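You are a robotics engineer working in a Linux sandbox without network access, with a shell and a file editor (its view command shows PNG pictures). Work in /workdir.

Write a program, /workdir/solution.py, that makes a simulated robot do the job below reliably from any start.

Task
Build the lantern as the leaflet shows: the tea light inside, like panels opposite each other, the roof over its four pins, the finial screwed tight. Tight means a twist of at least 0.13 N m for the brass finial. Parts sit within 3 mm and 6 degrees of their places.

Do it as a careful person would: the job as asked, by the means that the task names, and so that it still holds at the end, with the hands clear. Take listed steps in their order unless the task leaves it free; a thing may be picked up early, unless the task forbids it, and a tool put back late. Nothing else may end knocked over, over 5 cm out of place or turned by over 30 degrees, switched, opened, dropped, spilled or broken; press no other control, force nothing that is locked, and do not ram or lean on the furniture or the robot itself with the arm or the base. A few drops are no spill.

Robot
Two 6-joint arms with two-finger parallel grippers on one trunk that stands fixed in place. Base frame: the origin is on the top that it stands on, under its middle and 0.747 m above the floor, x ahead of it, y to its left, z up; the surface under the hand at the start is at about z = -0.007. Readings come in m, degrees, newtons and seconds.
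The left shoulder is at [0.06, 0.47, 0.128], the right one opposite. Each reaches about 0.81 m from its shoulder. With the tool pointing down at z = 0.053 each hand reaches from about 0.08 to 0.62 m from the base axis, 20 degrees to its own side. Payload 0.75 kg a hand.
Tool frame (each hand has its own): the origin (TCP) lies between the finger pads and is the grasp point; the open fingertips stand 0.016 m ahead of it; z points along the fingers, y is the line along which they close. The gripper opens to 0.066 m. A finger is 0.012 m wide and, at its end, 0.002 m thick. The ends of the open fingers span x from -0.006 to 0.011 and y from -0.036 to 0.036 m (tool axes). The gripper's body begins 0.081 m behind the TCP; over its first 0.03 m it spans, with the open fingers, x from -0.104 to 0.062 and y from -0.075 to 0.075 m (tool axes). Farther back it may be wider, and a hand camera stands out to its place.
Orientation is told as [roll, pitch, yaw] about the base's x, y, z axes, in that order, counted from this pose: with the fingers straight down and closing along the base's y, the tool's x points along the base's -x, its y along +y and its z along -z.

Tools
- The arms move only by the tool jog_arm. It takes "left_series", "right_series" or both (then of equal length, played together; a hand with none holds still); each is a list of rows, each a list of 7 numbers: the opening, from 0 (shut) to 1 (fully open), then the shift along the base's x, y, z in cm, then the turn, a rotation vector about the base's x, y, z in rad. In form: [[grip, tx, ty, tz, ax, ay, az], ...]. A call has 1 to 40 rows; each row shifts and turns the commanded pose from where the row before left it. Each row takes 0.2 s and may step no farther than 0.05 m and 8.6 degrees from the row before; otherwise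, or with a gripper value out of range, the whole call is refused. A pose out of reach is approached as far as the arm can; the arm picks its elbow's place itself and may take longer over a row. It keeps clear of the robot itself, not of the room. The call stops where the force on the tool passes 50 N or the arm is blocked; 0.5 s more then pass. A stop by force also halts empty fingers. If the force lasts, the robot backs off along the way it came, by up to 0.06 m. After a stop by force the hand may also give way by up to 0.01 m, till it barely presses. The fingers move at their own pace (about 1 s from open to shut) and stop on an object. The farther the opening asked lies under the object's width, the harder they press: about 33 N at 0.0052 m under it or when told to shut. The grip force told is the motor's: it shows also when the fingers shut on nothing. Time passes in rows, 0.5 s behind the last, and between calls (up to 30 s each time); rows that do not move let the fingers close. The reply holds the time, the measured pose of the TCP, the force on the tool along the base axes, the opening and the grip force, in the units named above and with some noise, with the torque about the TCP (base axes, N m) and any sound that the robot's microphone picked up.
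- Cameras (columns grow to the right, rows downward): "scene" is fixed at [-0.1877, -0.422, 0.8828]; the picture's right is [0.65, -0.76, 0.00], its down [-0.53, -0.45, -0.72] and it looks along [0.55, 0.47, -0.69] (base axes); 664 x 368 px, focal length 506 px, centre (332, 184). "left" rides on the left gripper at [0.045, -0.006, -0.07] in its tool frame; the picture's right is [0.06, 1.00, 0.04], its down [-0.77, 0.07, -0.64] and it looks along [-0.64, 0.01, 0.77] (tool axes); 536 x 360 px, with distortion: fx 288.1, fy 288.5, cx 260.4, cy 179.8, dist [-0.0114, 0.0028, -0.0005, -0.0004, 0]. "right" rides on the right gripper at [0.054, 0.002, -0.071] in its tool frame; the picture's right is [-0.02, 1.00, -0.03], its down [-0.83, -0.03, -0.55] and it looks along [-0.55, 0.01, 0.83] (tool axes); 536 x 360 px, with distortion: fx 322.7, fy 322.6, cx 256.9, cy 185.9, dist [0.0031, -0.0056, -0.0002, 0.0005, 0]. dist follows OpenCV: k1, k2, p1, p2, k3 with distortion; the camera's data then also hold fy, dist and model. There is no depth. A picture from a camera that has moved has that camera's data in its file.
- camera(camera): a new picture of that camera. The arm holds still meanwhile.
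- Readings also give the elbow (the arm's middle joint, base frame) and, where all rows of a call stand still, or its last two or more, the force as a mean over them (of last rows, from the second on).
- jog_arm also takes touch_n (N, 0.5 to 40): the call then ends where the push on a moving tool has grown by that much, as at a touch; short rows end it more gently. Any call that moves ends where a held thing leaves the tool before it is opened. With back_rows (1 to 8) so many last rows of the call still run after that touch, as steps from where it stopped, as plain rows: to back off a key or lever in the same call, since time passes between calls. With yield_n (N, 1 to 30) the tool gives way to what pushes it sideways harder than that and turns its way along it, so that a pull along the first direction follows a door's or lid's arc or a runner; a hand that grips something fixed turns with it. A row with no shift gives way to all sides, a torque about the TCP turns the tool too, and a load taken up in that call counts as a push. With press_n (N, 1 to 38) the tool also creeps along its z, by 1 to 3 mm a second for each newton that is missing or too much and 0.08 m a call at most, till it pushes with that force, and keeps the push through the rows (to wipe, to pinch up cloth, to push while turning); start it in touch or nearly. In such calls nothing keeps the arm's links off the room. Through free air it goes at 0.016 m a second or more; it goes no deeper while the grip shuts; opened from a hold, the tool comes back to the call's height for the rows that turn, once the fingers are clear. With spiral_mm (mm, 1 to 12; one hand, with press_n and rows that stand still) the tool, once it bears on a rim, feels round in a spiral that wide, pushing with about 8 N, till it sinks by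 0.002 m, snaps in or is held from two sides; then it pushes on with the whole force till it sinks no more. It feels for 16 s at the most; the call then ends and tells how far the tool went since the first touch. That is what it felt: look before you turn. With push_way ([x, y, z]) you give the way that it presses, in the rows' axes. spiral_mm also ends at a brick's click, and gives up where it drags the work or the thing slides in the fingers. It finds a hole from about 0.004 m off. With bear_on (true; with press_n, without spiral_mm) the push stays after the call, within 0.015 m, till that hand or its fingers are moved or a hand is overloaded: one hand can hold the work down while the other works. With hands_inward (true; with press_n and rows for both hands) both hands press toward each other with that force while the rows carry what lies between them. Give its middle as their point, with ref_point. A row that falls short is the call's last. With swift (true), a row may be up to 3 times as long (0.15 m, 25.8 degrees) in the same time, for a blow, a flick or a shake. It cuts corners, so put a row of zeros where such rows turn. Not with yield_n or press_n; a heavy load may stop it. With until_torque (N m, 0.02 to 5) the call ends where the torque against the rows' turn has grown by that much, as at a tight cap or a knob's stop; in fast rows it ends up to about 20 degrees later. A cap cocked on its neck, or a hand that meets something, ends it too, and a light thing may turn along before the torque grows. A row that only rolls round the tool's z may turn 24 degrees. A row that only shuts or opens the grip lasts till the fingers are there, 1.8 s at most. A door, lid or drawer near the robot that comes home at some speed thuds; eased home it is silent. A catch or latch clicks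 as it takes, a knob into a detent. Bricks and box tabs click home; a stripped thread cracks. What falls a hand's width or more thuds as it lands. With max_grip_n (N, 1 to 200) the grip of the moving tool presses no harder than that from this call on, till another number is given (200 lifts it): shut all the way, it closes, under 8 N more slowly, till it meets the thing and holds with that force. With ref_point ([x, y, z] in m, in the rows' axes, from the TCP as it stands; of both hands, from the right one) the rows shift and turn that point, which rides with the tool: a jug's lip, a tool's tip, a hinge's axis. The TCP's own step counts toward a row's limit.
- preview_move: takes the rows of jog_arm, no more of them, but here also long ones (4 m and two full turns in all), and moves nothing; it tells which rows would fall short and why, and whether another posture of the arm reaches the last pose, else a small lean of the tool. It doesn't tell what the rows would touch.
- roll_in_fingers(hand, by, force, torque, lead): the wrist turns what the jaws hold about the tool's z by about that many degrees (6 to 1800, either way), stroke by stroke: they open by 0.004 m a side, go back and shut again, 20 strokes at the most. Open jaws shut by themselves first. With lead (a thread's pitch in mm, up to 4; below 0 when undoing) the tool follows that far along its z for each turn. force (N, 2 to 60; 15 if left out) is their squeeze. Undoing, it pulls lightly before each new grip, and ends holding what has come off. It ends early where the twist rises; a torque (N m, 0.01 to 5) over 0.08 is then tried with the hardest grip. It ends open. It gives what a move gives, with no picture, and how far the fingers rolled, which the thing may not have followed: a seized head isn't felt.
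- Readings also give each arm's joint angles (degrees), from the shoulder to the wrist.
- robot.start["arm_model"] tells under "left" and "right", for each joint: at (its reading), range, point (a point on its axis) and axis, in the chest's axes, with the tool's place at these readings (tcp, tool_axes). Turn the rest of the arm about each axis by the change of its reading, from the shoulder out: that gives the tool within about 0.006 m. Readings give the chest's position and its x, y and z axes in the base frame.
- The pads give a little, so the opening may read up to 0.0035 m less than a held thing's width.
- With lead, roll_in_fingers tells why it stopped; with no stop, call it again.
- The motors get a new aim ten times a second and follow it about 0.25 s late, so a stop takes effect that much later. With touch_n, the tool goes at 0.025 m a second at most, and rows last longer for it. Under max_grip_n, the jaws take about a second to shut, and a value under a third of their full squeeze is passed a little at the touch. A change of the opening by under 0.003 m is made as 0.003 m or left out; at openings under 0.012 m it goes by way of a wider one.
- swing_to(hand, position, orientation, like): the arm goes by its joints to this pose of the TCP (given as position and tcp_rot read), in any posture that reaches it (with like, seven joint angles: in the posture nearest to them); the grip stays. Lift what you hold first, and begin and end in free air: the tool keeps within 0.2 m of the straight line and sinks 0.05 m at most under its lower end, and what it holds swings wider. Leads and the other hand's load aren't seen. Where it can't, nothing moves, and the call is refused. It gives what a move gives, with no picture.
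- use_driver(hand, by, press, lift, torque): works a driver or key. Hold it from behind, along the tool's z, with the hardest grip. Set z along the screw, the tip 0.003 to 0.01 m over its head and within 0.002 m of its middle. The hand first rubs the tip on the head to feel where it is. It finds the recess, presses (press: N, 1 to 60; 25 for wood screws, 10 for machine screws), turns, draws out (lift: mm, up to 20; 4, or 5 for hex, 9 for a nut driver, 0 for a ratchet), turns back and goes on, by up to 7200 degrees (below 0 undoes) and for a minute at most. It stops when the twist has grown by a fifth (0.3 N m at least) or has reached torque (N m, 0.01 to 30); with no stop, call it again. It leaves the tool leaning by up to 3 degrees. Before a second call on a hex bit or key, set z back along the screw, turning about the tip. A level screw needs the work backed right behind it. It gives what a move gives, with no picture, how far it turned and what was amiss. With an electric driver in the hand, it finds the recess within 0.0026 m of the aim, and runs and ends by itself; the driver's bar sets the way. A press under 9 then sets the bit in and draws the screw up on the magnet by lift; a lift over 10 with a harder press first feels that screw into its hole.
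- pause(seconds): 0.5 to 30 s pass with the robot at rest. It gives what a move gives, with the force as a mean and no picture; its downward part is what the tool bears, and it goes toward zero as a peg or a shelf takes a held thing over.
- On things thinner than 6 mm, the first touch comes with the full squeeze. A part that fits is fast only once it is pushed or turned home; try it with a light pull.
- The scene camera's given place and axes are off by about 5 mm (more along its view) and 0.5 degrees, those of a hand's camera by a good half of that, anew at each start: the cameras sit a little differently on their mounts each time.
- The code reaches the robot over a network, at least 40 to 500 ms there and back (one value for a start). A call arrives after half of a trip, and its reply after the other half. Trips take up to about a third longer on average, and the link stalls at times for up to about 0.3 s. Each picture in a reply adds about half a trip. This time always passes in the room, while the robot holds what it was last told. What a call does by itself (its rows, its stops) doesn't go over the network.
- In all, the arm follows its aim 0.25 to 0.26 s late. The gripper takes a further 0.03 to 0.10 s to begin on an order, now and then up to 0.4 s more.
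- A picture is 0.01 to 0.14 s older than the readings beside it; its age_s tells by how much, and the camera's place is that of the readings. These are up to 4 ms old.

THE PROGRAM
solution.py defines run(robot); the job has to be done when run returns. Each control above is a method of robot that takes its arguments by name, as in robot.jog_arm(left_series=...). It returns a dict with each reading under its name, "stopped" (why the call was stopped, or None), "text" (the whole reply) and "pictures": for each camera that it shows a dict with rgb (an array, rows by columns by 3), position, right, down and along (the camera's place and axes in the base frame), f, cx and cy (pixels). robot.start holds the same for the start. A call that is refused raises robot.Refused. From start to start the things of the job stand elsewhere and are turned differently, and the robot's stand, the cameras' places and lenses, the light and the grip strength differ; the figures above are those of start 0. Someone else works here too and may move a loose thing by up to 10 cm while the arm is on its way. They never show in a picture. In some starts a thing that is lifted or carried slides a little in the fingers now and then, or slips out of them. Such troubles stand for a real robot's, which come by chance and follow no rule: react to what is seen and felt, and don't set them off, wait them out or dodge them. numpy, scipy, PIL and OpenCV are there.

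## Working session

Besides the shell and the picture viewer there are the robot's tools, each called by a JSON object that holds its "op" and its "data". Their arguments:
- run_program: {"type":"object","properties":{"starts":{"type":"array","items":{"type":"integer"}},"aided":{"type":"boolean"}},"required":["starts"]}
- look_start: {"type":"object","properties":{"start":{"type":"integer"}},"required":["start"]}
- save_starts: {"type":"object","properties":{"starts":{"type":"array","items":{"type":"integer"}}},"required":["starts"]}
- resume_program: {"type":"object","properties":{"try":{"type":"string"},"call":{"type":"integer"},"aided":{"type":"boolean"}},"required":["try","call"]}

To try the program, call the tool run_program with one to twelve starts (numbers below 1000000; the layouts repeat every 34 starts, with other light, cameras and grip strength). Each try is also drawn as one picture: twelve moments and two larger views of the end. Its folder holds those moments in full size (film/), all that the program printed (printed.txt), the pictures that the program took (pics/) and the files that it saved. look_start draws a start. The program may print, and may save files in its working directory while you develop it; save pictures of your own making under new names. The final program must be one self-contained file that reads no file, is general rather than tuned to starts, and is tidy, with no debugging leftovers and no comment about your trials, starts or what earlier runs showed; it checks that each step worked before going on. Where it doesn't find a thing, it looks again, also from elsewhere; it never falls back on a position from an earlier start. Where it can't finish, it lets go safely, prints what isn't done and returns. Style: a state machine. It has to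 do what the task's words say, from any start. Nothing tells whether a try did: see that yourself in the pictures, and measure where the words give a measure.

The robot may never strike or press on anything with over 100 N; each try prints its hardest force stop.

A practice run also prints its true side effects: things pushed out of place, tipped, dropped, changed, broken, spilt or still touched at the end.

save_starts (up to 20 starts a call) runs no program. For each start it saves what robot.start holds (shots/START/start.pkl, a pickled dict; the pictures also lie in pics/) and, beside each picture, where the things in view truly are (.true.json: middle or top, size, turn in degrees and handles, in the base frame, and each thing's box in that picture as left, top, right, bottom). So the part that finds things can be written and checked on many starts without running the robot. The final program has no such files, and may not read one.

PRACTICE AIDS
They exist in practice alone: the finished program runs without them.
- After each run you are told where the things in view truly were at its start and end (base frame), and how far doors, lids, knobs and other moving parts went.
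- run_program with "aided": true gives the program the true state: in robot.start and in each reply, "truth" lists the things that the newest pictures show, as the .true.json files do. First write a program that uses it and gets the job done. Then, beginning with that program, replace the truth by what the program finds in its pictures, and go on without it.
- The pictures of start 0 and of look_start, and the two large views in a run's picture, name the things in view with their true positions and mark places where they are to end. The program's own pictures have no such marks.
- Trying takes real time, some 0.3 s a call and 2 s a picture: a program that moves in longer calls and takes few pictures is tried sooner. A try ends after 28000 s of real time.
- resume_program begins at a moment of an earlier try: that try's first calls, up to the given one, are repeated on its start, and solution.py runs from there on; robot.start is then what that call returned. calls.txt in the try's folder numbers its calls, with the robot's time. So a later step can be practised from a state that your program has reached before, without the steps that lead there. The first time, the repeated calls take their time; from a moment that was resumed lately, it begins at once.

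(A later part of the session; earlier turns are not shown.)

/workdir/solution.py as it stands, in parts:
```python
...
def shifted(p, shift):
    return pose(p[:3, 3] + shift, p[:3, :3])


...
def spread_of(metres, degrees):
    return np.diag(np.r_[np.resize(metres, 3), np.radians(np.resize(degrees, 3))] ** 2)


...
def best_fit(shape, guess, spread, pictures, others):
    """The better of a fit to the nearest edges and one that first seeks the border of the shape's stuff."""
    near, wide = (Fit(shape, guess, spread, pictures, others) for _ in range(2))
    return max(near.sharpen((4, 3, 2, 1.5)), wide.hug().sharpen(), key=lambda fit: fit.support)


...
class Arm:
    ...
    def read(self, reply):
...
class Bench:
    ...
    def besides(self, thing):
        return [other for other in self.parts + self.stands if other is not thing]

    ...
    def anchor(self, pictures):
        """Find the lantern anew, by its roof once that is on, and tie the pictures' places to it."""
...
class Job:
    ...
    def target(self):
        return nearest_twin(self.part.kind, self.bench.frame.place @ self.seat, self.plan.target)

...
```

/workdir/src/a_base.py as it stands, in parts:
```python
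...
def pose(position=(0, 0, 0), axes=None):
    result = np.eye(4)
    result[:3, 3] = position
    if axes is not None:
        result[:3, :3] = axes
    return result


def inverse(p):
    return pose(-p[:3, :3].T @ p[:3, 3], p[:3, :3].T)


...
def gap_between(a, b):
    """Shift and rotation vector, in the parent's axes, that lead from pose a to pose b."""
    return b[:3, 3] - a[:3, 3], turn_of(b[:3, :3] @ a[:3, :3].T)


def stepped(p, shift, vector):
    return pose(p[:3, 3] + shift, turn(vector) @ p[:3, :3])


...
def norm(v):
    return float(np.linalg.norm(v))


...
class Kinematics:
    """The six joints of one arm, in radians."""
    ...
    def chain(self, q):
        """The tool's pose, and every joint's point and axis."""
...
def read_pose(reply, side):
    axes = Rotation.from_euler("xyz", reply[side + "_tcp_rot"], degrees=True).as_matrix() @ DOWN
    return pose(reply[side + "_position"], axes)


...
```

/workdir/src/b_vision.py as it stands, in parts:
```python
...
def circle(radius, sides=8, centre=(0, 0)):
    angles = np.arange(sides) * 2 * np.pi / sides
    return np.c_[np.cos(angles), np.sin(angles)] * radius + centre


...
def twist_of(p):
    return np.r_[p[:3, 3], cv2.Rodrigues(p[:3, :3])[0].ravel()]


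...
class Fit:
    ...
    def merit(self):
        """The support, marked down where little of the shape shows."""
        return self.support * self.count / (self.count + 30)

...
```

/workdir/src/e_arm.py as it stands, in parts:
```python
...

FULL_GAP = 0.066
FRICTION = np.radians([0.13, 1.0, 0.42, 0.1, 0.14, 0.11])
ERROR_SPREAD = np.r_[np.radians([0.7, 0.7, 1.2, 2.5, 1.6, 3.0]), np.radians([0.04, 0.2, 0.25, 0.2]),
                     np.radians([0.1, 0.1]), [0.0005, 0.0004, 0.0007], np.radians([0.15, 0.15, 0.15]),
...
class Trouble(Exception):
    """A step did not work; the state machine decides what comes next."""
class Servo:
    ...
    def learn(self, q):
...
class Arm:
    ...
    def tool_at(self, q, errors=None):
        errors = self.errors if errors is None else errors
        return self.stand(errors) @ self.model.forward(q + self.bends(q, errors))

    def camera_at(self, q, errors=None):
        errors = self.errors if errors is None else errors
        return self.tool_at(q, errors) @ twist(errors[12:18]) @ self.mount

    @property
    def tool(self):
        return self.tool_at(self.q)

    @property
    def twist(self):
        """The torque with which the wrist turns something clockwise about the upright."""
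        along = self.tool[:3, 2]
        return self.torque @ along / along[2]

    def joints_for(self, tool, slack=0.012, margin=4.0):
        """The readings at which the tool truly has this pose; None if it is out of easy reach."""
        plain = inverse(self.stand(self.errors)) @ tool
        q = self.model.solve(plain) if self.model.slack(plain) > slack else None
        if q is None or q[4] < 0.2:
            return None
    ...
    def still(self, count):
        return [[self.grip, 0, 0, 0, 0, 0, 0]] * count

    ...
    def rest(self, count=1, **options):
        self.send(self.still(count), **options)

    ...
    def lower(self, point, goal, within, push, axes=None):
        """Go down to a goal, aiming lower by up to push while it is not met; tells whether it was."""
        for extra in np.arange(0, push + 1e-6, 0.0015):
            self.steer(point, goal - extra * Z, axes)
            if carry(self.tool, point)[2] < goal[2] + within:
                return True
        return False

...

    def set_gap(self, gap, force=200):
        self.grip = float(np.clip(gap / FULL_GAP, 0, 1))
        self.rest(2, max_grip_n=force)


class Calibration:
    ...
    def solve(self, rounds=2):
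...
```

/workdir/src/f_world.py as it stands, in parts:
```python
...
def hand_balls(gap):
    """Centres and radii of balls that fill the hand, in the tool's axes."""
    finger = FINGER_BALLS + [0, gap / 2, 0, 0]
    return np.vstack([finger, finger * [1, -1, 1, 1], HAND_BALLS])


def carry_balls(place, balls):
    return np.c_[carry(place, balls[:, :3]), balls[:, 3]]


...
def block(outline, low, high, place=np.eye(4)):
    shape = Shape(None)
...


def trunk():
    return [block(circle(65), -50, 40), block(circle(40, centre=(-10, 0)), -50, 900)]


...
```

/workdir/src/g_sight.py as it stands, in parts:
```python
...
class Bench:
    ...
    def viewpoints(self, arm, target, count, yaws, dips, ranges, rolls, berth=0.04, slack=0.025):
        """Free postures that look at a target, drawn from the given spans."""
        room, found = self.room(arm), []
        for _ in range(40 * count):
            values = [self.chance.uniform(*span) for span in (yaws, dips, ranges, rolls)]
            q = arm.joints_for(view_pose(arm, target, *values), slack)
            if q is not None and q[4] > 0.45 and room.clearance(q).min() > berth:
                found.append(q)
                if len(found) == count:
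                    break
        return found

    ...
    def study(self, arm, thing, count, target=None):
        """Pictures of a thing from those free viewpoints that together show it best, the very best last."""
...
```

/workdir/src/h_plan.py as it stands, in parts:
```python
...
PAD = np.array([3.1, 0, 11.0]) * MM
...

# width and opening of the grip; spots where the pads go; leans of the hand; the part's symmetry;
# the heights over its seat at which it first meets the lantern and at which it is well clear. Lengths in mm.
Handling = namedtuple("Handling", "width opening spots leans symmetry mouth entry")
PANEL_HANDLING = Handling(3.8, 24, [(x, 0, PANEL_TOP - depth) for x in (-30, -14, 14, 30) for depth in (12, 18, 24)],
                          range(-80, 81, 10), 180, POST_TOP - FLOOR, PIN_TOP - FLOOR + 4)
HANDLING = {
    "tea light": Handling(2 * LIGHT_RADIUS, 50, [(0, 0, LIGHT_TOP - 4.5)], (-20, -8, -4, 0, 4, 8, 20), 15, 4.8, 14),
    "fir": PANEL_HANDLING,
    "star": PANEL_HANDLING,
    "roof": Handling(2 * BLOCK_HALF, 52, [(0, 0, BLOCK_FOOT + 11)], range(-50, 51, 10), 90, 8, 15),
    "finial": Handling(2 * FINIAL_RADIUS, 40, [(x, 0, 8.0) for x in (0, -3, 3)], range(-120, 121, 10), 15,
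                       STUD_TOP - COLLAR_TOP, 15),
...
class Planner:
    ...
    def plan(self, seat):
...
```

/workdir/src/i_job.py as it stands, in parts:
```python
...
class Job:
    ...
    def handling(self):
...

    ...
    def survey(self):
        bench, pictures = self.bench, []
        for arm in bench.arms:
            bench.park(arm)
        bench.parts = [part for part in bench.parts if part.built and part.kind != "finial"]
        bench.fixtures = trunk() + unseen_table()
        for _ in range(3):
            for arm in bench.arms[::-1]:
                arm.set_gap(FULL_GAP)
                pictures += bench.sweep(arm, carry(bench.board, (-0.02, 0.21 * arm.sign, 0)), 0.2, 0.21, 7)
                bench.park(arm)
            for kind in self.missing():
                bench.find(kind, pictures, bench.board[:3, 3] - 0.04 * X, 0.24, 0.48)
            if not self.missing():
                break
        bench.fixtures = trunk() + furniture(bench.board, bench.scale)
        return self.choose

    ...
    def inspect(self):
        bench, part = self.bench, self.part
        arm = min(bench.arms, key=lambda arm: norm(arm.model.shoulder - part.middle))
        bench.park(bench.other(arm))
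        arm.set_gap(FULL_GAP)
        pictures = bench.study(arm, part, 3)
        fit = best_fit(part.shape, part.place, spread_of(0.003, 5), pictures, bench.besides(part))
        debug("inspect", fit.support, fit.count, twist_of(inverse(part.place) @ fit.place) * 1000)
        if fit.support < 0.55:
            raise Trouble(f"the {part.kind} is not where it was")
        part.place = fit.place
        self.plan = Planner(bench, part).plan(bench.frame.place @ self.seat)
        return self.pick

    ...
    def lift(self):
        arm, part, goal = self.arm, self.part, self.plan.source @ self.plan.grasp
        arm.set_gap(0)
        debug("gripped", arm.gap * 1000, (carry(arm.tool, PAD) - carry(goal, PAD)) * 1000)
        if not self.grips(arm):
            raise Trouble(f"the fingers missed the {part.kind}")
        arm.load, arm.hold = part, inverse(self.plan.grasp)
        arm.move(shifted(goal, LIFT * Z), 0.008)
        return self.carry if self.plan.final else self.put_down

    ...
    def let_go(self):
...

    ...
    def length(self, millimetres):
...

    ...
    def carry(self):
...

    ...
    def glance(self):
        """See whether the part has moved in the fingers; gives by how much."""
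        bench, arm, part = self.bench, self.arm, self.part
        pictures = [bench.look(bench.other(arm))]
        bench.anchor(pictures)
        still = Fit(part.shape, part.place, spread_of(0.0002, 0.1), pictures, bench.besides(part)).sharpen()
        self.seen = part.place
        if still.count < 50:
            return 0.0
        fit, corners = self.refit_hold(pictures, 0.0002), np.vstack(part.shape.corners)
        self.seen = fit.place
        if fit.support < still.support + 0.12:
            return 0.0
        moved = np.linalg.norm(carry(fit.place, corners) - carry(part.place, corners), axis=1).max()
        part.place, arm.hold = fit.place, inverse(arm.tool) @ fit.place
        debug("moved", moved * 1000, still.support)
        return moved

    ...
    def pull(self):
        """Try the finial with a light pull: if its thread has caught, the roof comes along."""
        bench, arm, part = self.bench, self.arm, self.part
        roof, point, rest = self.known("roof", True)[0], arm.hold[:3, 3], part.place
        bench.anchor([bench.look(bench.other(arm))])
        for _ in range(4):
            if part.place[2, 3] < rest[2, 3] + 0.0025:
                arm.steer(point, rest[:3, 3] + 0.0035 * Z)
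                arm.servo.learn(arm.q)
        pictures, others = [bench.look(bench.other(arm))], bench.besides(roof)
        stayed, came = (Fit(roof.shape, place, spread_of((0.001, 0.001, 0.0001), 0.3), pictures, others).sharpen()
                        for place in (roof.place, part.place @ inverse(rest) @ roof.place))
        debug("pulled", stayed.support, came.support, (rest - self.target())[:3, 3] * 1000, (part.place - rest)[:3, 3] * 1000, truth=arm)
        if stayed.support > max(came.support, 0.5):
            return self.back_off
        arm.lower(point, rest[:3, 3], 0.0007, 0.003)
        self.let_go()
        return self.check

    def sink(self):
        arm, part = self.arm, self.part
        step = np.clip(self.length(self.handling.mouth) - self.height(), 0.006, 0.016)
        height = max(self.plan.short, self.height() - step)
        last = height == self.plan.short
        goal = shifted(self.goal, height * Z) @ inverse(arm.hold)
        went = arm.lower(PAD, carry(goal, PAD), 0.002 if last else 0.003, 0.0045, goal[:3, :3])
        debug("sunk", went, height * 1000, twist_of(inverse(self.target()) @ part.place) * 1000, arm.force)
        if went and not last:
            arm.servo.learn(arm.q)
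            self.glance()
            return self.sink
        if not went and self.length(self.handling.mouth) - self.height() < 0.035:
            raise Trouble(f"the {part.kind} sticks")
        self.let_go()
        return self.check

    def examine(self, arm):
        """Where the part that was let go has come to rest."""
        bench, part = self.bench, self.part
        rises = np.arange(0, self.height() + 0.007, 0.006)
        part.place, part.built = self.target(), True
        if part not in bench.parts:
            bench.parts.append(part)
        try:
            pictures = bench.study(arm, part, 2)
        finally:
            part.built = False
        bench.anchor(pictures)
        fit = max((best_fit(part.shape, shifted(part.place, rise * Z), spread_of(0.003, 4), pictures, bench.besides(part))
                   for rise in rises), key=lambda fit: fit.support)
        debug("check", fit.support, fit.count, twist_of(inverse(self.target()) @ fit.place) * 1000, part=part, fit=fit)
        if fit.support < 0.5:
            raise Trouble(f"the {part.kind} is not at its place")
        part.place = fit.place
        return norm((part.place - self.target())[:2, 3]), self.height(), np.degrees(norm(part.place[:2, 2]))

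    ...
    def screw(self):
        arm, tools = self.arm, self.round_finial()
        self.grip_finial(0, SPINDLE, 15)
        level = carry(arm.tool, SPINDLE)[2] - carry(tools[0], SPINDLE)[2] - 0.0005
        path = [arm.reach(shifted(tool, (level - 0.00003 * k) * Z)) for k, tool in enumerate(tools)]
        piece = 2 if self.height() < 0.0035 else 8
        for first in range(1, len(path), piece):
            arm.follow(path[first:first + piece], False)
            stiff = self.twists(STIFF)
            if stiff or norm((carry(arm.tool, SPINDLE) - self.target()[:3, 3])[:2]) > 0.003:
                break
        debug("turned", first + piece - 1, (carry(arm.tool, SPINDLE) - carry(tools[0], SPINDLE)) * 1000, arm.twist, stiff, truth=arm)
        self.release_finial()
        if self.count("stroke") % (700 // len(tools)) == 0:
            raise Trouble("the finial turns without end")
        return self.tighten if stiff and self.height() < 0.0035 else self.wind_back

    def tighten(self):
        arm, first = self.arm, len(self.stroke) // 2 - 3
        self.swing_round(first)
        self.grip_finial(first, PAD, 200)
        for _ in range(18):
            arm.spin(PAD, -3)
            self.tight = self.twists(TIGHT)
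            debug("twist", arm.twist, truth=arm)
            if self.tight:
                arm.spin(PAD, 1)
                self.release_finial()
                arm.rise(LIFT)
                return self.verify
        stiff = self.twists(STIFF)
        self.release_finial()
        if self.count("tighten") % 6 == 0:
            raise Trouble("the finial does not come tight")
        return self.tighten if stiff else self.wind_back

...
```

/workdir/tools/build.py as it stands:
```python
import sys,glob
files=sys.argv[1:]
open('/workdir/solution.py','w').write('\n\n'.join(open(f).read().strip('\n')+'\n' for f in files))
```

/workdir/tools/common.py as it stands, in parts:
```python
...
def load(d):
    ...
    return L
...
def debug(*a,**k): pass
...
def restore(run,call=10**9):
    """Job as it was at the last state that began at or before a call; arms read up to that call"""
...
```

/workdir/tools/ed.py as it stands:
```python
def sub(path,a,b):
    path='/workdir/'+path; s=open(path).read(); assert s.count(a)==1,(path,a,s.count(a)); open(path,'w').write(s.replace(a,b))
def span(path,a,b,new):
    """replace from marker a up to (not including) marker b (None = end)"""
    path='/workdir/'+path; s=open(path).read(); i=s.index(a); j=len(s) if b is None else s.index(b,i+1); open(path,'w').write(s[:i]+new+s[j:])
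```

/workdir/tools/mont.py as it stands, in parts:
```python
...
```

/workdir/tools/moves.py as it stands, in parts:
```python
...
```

```bash
cd /workdir && printf 'def run(robot):\n    robot.pause(seconds=0.5)\n' > solution.py; cat > tools/checks.py <<'EOF'
exec(open('/workdir/tools/common.py').read())
import functools
opened=functools.lru_cache(1)(opened); np.set_printoptions(precision=1)
for run in sys.argv[1:]:
    D=[l.split() for l in open(f'/workdir/runs/{run}/debug.txt') if l.startswith('state')]; out=[]
    for a,b in zip(D,D[1:]):
        if a[1] in('check','verify'):
            c0,c1=int(a[-3]),int(b[-3]); J,B,Ps=restore(run,c0); Ps=[P for P in Ps if c0<P.call<=c1]; part=J.part
            if part.kind=='finial' and a[1]=='check': continue
            part.place,part.built=J.target(),False; B.anchor(Ps); T=J.target(); O=B.besides(part)
            tight=spread_of((0.001,0.001,0.0002),(0.3,0.3,1))
            f=[best_fit(part.shape,p,s,Ps,O) for p,s in((T,tight),(T,spread_of(.003,4)),(shifted(T,-.003*Z),tight))]
            out.append('%s %d/%d/%d'%(part.kind[:3],*[100*x.support for x in f]))
            for P in Ps: P.maps={}
    print(run[4:],' '.join(out))
EOF
python3 tools/checks.py 035_start149 035_start139 035_start161 035_start142 033_start26 033_start21
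```

```text
start149 tea 64/66/50 tea 50/52/36 tea 56/61/32 fir 88/88/61 fir 82/82/51 sta 84/84/64 sta 92/92/89 roo 82/82/47 fin 72/76/44
start139 tea 84/85/65 fir 88/87/73 fir 85/85/52 sta 88/88/55 sta 88/88/83 roo 85/85/60 fin 80/80/55
start161 tea 88/89/67 fir 92/92/48 fir 81/81/64 sta 90/90/91 sta 86/87/56 roo 84/84/58 fin 79/78/50
start142 tea 91/93/68 fir 91/91/61 fir 88/87/46 sta 82/81/56 sta 90/90/64 roo 87/88/58 fin 84/83/57
start26 tea 76/75/50 fir 90/91/60 fir 91/91/59 sta 78/79/75 sta 92/92/64 roo 76/77/43 fin 75/77/37
start21 tea 85/85/58 fir 94/93/67 fir 92/92/89 sta 82/82/63 sta 93/94/82 roo 82/82/59 fin 72/75/44
```

{"op": "resume_program", "data": {"try": "035_start149", "call": 128}}

```text
start 149: the program ran to its end; ended at 253 s after 1 calls; force stops 0; side effects: lantern light is still touched; picture: runs/036_start149/film.png
truly, at the start (base frame, m): battery tea light middle [0.289, -0.131, 0.017], turned -125.0 degrees; fir panel middle [0.301, 0.353, 0.046], turned 88.0 degrees; fir panel middle [0.275, 0.225, 0.046], turned 76.0 degrees; star panel middle [0.405, 0.366, 0.046], turned 89.0 degrees; star panel middle [0.434, 0.224, 0.046], turned 83.0 degrees; lantern roof middle [0.421, -0.196, 0.02], turned 135.0 degrees; brass finial middle [0.181, -0.025, 0.004], turned 142.0 degrees; lantern frame middle [0.344, 0.063, 0.059], turned -92.0 degrees; lantern board middle [0.344, 0.063, 0.001], turned -92.0 degrees; lantern leaflet middle [0.608, 0.055, 0.124], turned -92.0 degrees; beeswax candle middle [0.385, -0.392, 0.043], turned -90.0 degrees
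truly, at the end (base frame, m): battery tea light middle [0.343, 0.064, 0.033], turned -144.0 degrees; fir panel middle [0.301, 0.353, 0.046], turned 88.0 degrees; fir panel middle [0.275, 0.225, 0.046], turned 76.0 degrees; star panel middle [0.405, 0.366, 0.046], turned 89.0 degrees; star panel middle [0.434, 0.224, 0.046], turned 83.0 degrees; lantern roof middle [0.421, -0.196, 0.02], turned 135.0 degrees; brass finial middle [0.181, -0.025, 0.004], turned 142.0 degrees; lantern frame middle [0.343, 0.063, 0.059], turned -92.0 degrees; lantern board middle [0.344, 0.063, 0.001], turned -92.0 degrees; lantern leaflet middle [0.608, 0.055, 0.124], turned -92.0 degrees
```

{"op": "resume_program", "data": {"try": "035_start149", "call": 132}}

```text
start 149: the program ran to its end; ended at 259 s after 1 calls; force stops 0; side effects: lantern light broken; lantern light is still touched; lantern frame is still touched; picture: runs/037_start149/film.png
truly, at the start (base frame, m): battery tea light middle [0.289, -0.131, 0.017], turned -125.0 degrees; fir panel middle [0.301, 0.353, 0.046], turned 88.0 degrees; fir panel middle [0.275, 0.225, 0.046], turned 76.0 degrees; star panel middle [0.405, 0.366, 0.046], turned 89.0 degrees; star panel middle [0.434, 0.224, 0.046], turned 83.0 degrees; lantern roof middle [0.421, -0.196, 0.02], turned 135.0 degrees; brass finial middle [0.181, -0.025, 0.004], turned 142.0 degrees; lantern frame middle [0.344, 0.063, 0.059], turned -92.0 degrees; lantern board middle [0.344, 0.063, 0.001], turned -92.0 degrees; lantern leaflet middle [0.608, 0.055, 0.124], turned -92.0 degrees; beeswax candle middle [0.385, -0.392, 0.043], turned -90.0 degrees
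truly, at the end (base frame, m): battery tea light middle [0.345, 0.062, 0.045], turned -146.0 degrees; fir panel middle [0.301, 0.354, 0.046], turned 88.0 degrees; fir panel middle [0.276, 0.225, 0.046], turned 76.0 degrees; star panel middle [0.405, 0.366, 0.046], turned 89.0 degrees; star panel middle [0.434, 0.224, 0.046], turned 83.0 degrees; lantern roof middle [0.421, -0.196, 0.02], turned 135.0 degrees; brass finial middle [0.181, -0.025, 0.004], turned 142.0 degrees; lantern frame middle [0.345, 0.056, 0.069], turned -92.0 degrees; lantern board middle [0.344, 0.063, 0.001], turned -92.0 degrees; lantern leaflet middle [0.608, 0.055, 0.124], turned -92.0 degrees
```

```bash
cd /workdir && cat > tools/body.py <<'EOF'
exec(open('/workdir/tools/common.py').read())
import re
for run in sys.argv[1:]:
    L=pickle.load(open(f'/workdir/runs/{run}/log.pkl','rb')); S=L[0][2]; last=S; c=0; st=''
    for n,k,r in L:
        c+=n not in('note','start')
        if 'snap' in k: st=k['snap']['state']
        for key in r:
            if 'out of reach' in key:
                s=key.split()[0]; K=Kinematics(S,s); C=read_pose(last,s); row=int(re.findall(r'\d+',r[key])[0]); print(run,c,st,r[key][-75:],len(k[s+'_series']))
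                for j,w in enumerate(k[s+'_series'],1):
                    C=stepped(C,np.array(w[1:4])/100,w[4:])
                    if j==row:
                        q=K.solve(C); print('  tcp',C[:3,3],'z',C[:3,2],'x',C[:3,0],'q',np.degrees(q).round(),'wrist',K.chain(q)[1][4])
                        b=carry_balls(C,hand_balls(.066)); d=np.hypot(*(b[:,:2]-K.shoulder[:2]).T)-b[:,3]; print('  nearest to shoulder axis',d.min().round(3),b[d.argmin()],'trunk',(np.hypot(*b[:,:2].T)-b[:,3]).min().round(3))
        if 'left_position' in r: last=r
EOF
python3 tools/body.py 033_start14 033_start27 033_start46 035_start147
```

```text
033_start14 214 inspect  17: the arm would meet the robot's body; short by 0.003 m and 3.0 degrees) 19
  tcp [0.15 0.42 0.15] z [ 0.57  0.   -0.82] x [-0.79  0.29 -0.54] q [110. -63. 154. -33. 101.  90.] wrist [0.04 0.42 0.31]
  nearest to shoulder axis 0.018 [0.04 0.42 0.31 0.04] trunk 0.349
033_start27 219 inspect  32: the arm would meet the robot's body; short by 0.005 m and 7.0 degrees) 40
  tcp [0.17 0.35 0.14] z [ 0.8  -0.03 -0.6 ] x [ 0.22 -0.92  0.34] q [ 112.  -41.  157.  -49.   89. -122.] wrist [0.01 0.36 0.26]
  nearest to shoulder axis 0.006 [0.07 0.45 0.19 0.02] trunk 0.314
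033_start46 330 inspect  16: the arm would meet the robot's body; short by 0.005 m and 8.0 degrees) 17
  tcp [0.18 0.39 0.12] z [ 0.87  0.17 -0.46] x [-0.26  0.96 -0.14] q [117. -27. 162. -44.  93.  65.] wrist [0.   0.36 0.21]
  nearest to shoulder axis 0.036 [0.09 0.43 0.15 0.01] trunk 0.278
035_start147 372 inspect  35: the arm would meet the robot's body; short by 0.026 m and 2.0 degrees) 36
  tcp [0.15 0.4  0.1 ] z [ 0.79  0.17 -0.59] x [-0.35  0.92 -0.2 ] q [122. -30. 162. -36.  91.  72.] wrist [-0.01  0.36  0.22]
  nearest to shoulder axis 0.023 [0.07 0.43 0.14 0.01] trunk 0.285
```

```bash
cd /workdir
cat > /tmp/e.py <<'EOF'
import sys; sys.path.insert(0,'/workdir/tools')
from ed import *
P='src/h_plan.py'; J='src/i_job.py'; G='src/g_sight.py'; A='src/e_arm.py'; W='src/f_world.py'
sub(P,'# width and opening of the grip; spots','# width, opening and force of the grip; spots')
sub(P,'"width opening spots','"width opening force spots')
sub(P,'Handling(3.8, 24, ','Handling(3.8, 24, HARD, ')
sub(P,'RADIUS, 50, ','RADIUS, 50, GENTLE, ')
sub(P,'HALF, 52, ','HALF, 52, HARD, ')
sub(P,'RADIUS, 40, ','RADIUS, 40, HARD, ')
sub(A,'FULL_GAP = 0.066\n','FULL_GAP = 0.066\nGENTLE, HARD = 15, 200\n')
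sub(A,'force=200','force=HARD')
sub(J,'SPINDLE, 15)','SPINDLE, GENTLE)')
sub(J,'PAD, 200)','PAD, HARD)')
sub(J,'        arm.set_gap(0)\n','        arm.set_gap(0, self.handling.force)\n')
sub(W,'''def trunk():
    return [block(circle(65), -50, 40), block(circle(40, centre=(-10, 0)), -50, 900)]''','''def trunk(arms):
    shoulders = [block(circle(55), -180, 55, pose(arm.model.shoulder)) for arm in arms]
    return [block(circle(65), -50, 40), block(circle(40, centre=(-10, 0)), -50, 900), *shoulders]''')
sub(G,'trunk() + unseen','trunk(self.arms) + unseen')
sub(J,'trunk() + unseen','trunk(bench.arms) + unseen')
sub(J,'trunk() + furn','trunk(bench.arms) + furn')
sub(G,'q[4] > 0.45 and room','q[4] > 0.45 and q[2] < 2.6 and room')
span(J,'        if fit.support < still.support + 0.12:','        moved = np','''        if fit.hits < still.hits + 0.12 * still.count:
            return 0.0
        if norm(gap_between(part.place, fit.place)[1]) > 0.09:
            raise Trouble(f"the {part.kind} has swung in the fingers")
''')
sub('src/b_vision.py','''    @property
    def support(self):
        return sum(view.hits for view in self.views) / max(1, self.count)
''','''    @property
    def hits(self):
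        return sum(view.hits for view in self.views)

    @property
    def support(self):
        return self.hits / max(1, self.count)
''')
sub('src/b_vision.py','self.support * self.count / (self.count + 30)','self.hits / (self.count + 30)')
span(J,'    def sink(self):','    def examine(','''    def sink(self):
        arm, part = self.arm, self.part
        if self.height() < self.plan.short + 0.0025:
            return self.release
        depth = self.length(self.handling.mouth) - self.height()
        height = max(self.plan.short, self.height() - np.clip(depth, 0.006, 0.016))
        goal = shifted(self.goal, height * Z) @ inverse(arm.hold)
        went = arm.lower(PAD, carry(goal, PAD), 0.002 if height == self.plan.short else 0.003, 0.0045, goal[:3, :3])
        debug("sunk", went, height * 1000, twist_of(inverse(self.target()) @ part.place) * 1000, arm.force)
        if not went and depth < 0.03:
            raise Trouble(f"the {part.kind} sticks")
        if not went or height == self.plan.short:
            return self.release
        arm.servo.learn(arm.q)
        self.glance()
        return self.sink

    def release(self):
        self.let_go()
        return self.check

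''')
sub(J,'''        arm.lower(point, rest[:3, 3], 0.0007, 0.003)
        self.let_go()
        return self.check''','''        arm.lower(point, rest[:3, 3], 0.0007, 0.003)
        return self.release''')
span(J,'        fit = max((best_fit(part.shape, shifted(part.place, rise * Z)','        debug("check"','''        others = bench.besides(part)
        fit = max((best_fit(part.shape, shifted(part.place, rise * Z), spread_of(0.003, 4), pictures, others) for rise in rises),
                  key=lambda fit: fit.merit)
        square = best_fit(part.shape, pose(fit.place[:3, 3], part.place[:3, :3]), spread_of(0.002, 0.3), pictures, others)
        fit = square if square.support > fit.support - 0.07 else fit
''')
sub(J,'pictures = bench.study(arm, part, 2)','pictures = bench.study(arm, part, 3)')
EOF
python3 /tmp/e.py; sed -i 's/trunk()/trunk(B.arms)/' tools/common.py tools/resume.py tools/plantest.py; grep -n 'trunk(' tools/*.py | cut -c1-140; python3 tools/build.py src/*.py exp/logger.py; rm -f view/*; python3 tools/pics.py 035_start149 165 206 0.6
```

```text
tools/common.py:124:    B.fixtures=trunk(B.arms)+furniture(B.board,B.scale)
tools/plantest.py:12:    B.frame=Thing('frame',FRAME.moved(np.eye(4),B.scale),B.board); B.parts=[B.frame]; B.fixtures=trunk(B.arms)+furnitur
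tools/resume.py:21:    B.fixtures=trunk(B.arms)+furniture(B.board,B.scale)
```

View /workdir/view/a.png

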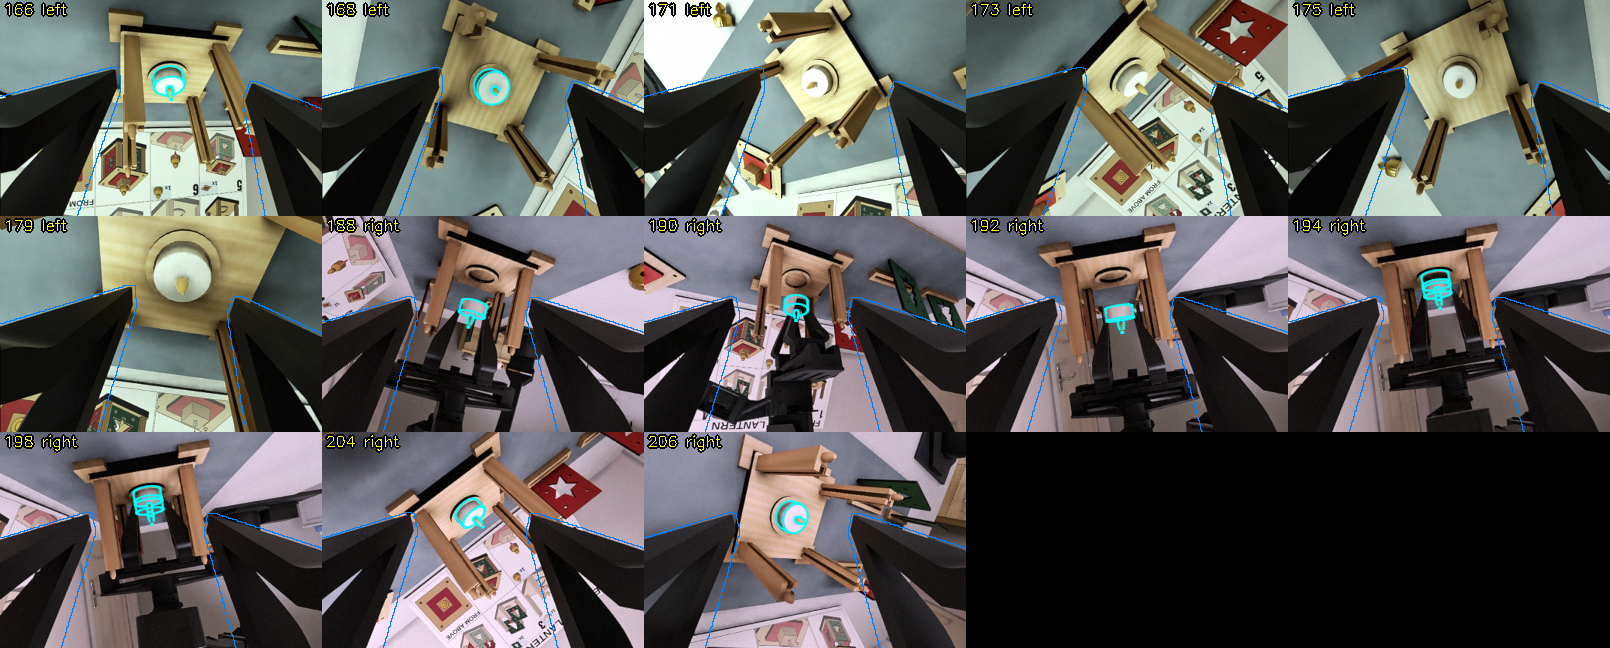

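```bash
cd /workdir && python3 - <<'EOF'
import sys; sys.path.insert(0,'/workdir/tools')
from ed import *
sub('src/i_job.py','''        if fit.support < 0.5:
            raise Trouble(f"the {part.kind} is not at its place")''','''        if fit.support < 0.45:
            raise Trouble(f"the {part.kind} is not at its place")''')
EOF
python3 tools/build.py src/*.py exp/logger.py; for r in 035_start134 035_start149 033_start15 033_start24; do grep -B1 'TROUBLE inspect the finial' runs/$r/debug.txt | head -1; python3 tools/moves.py $r 2>/dev/null | grep finial | head -2; done
```

```text
inspect 0.22 422 [-6.0 -4.9 1.0 113.2 -68.8 20.4]
95 jog_arm ['r'] brass finial ((0.202, -0.048, 0.018), -61.0, 90)
96 camera ['r'] brass finial ((0.203, -0.05, 0.018), -63.0, 90)
inspect 0.47 453 [3.5 -2.2 1.5 -241.9 -276.7 50.9]
533 jog_arm ['l'] brass finial ((0.18, -0.026, 0.004), -131.0, 90)
534 jog_arm ['l'] brass finial ((0.18, -0.024, 0.039), -131.0, 90)
inspect 0.37 357 [-2.4 1.4 3.1 22.5 128.4 -97.5]
110 jog_arm ['r'] brass finial ((0.24, -0.109, 0.017), -177.0, 90)
450 jog_arm ['r'] brass finial ((0.239, -0.11, 0.054), -172.0, 91)
inspect 0.18 417 [-1.6 0.8 2.0 -74.0 -59.5 -5.6]
109 jog_arm ['l'] brass finial ((0.235, 0.038, 0.021), -6.0, 90)
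110 jog_arm ['l'] brass finial ((0.237, 0.038, 0.021), -9.0, 90)
```

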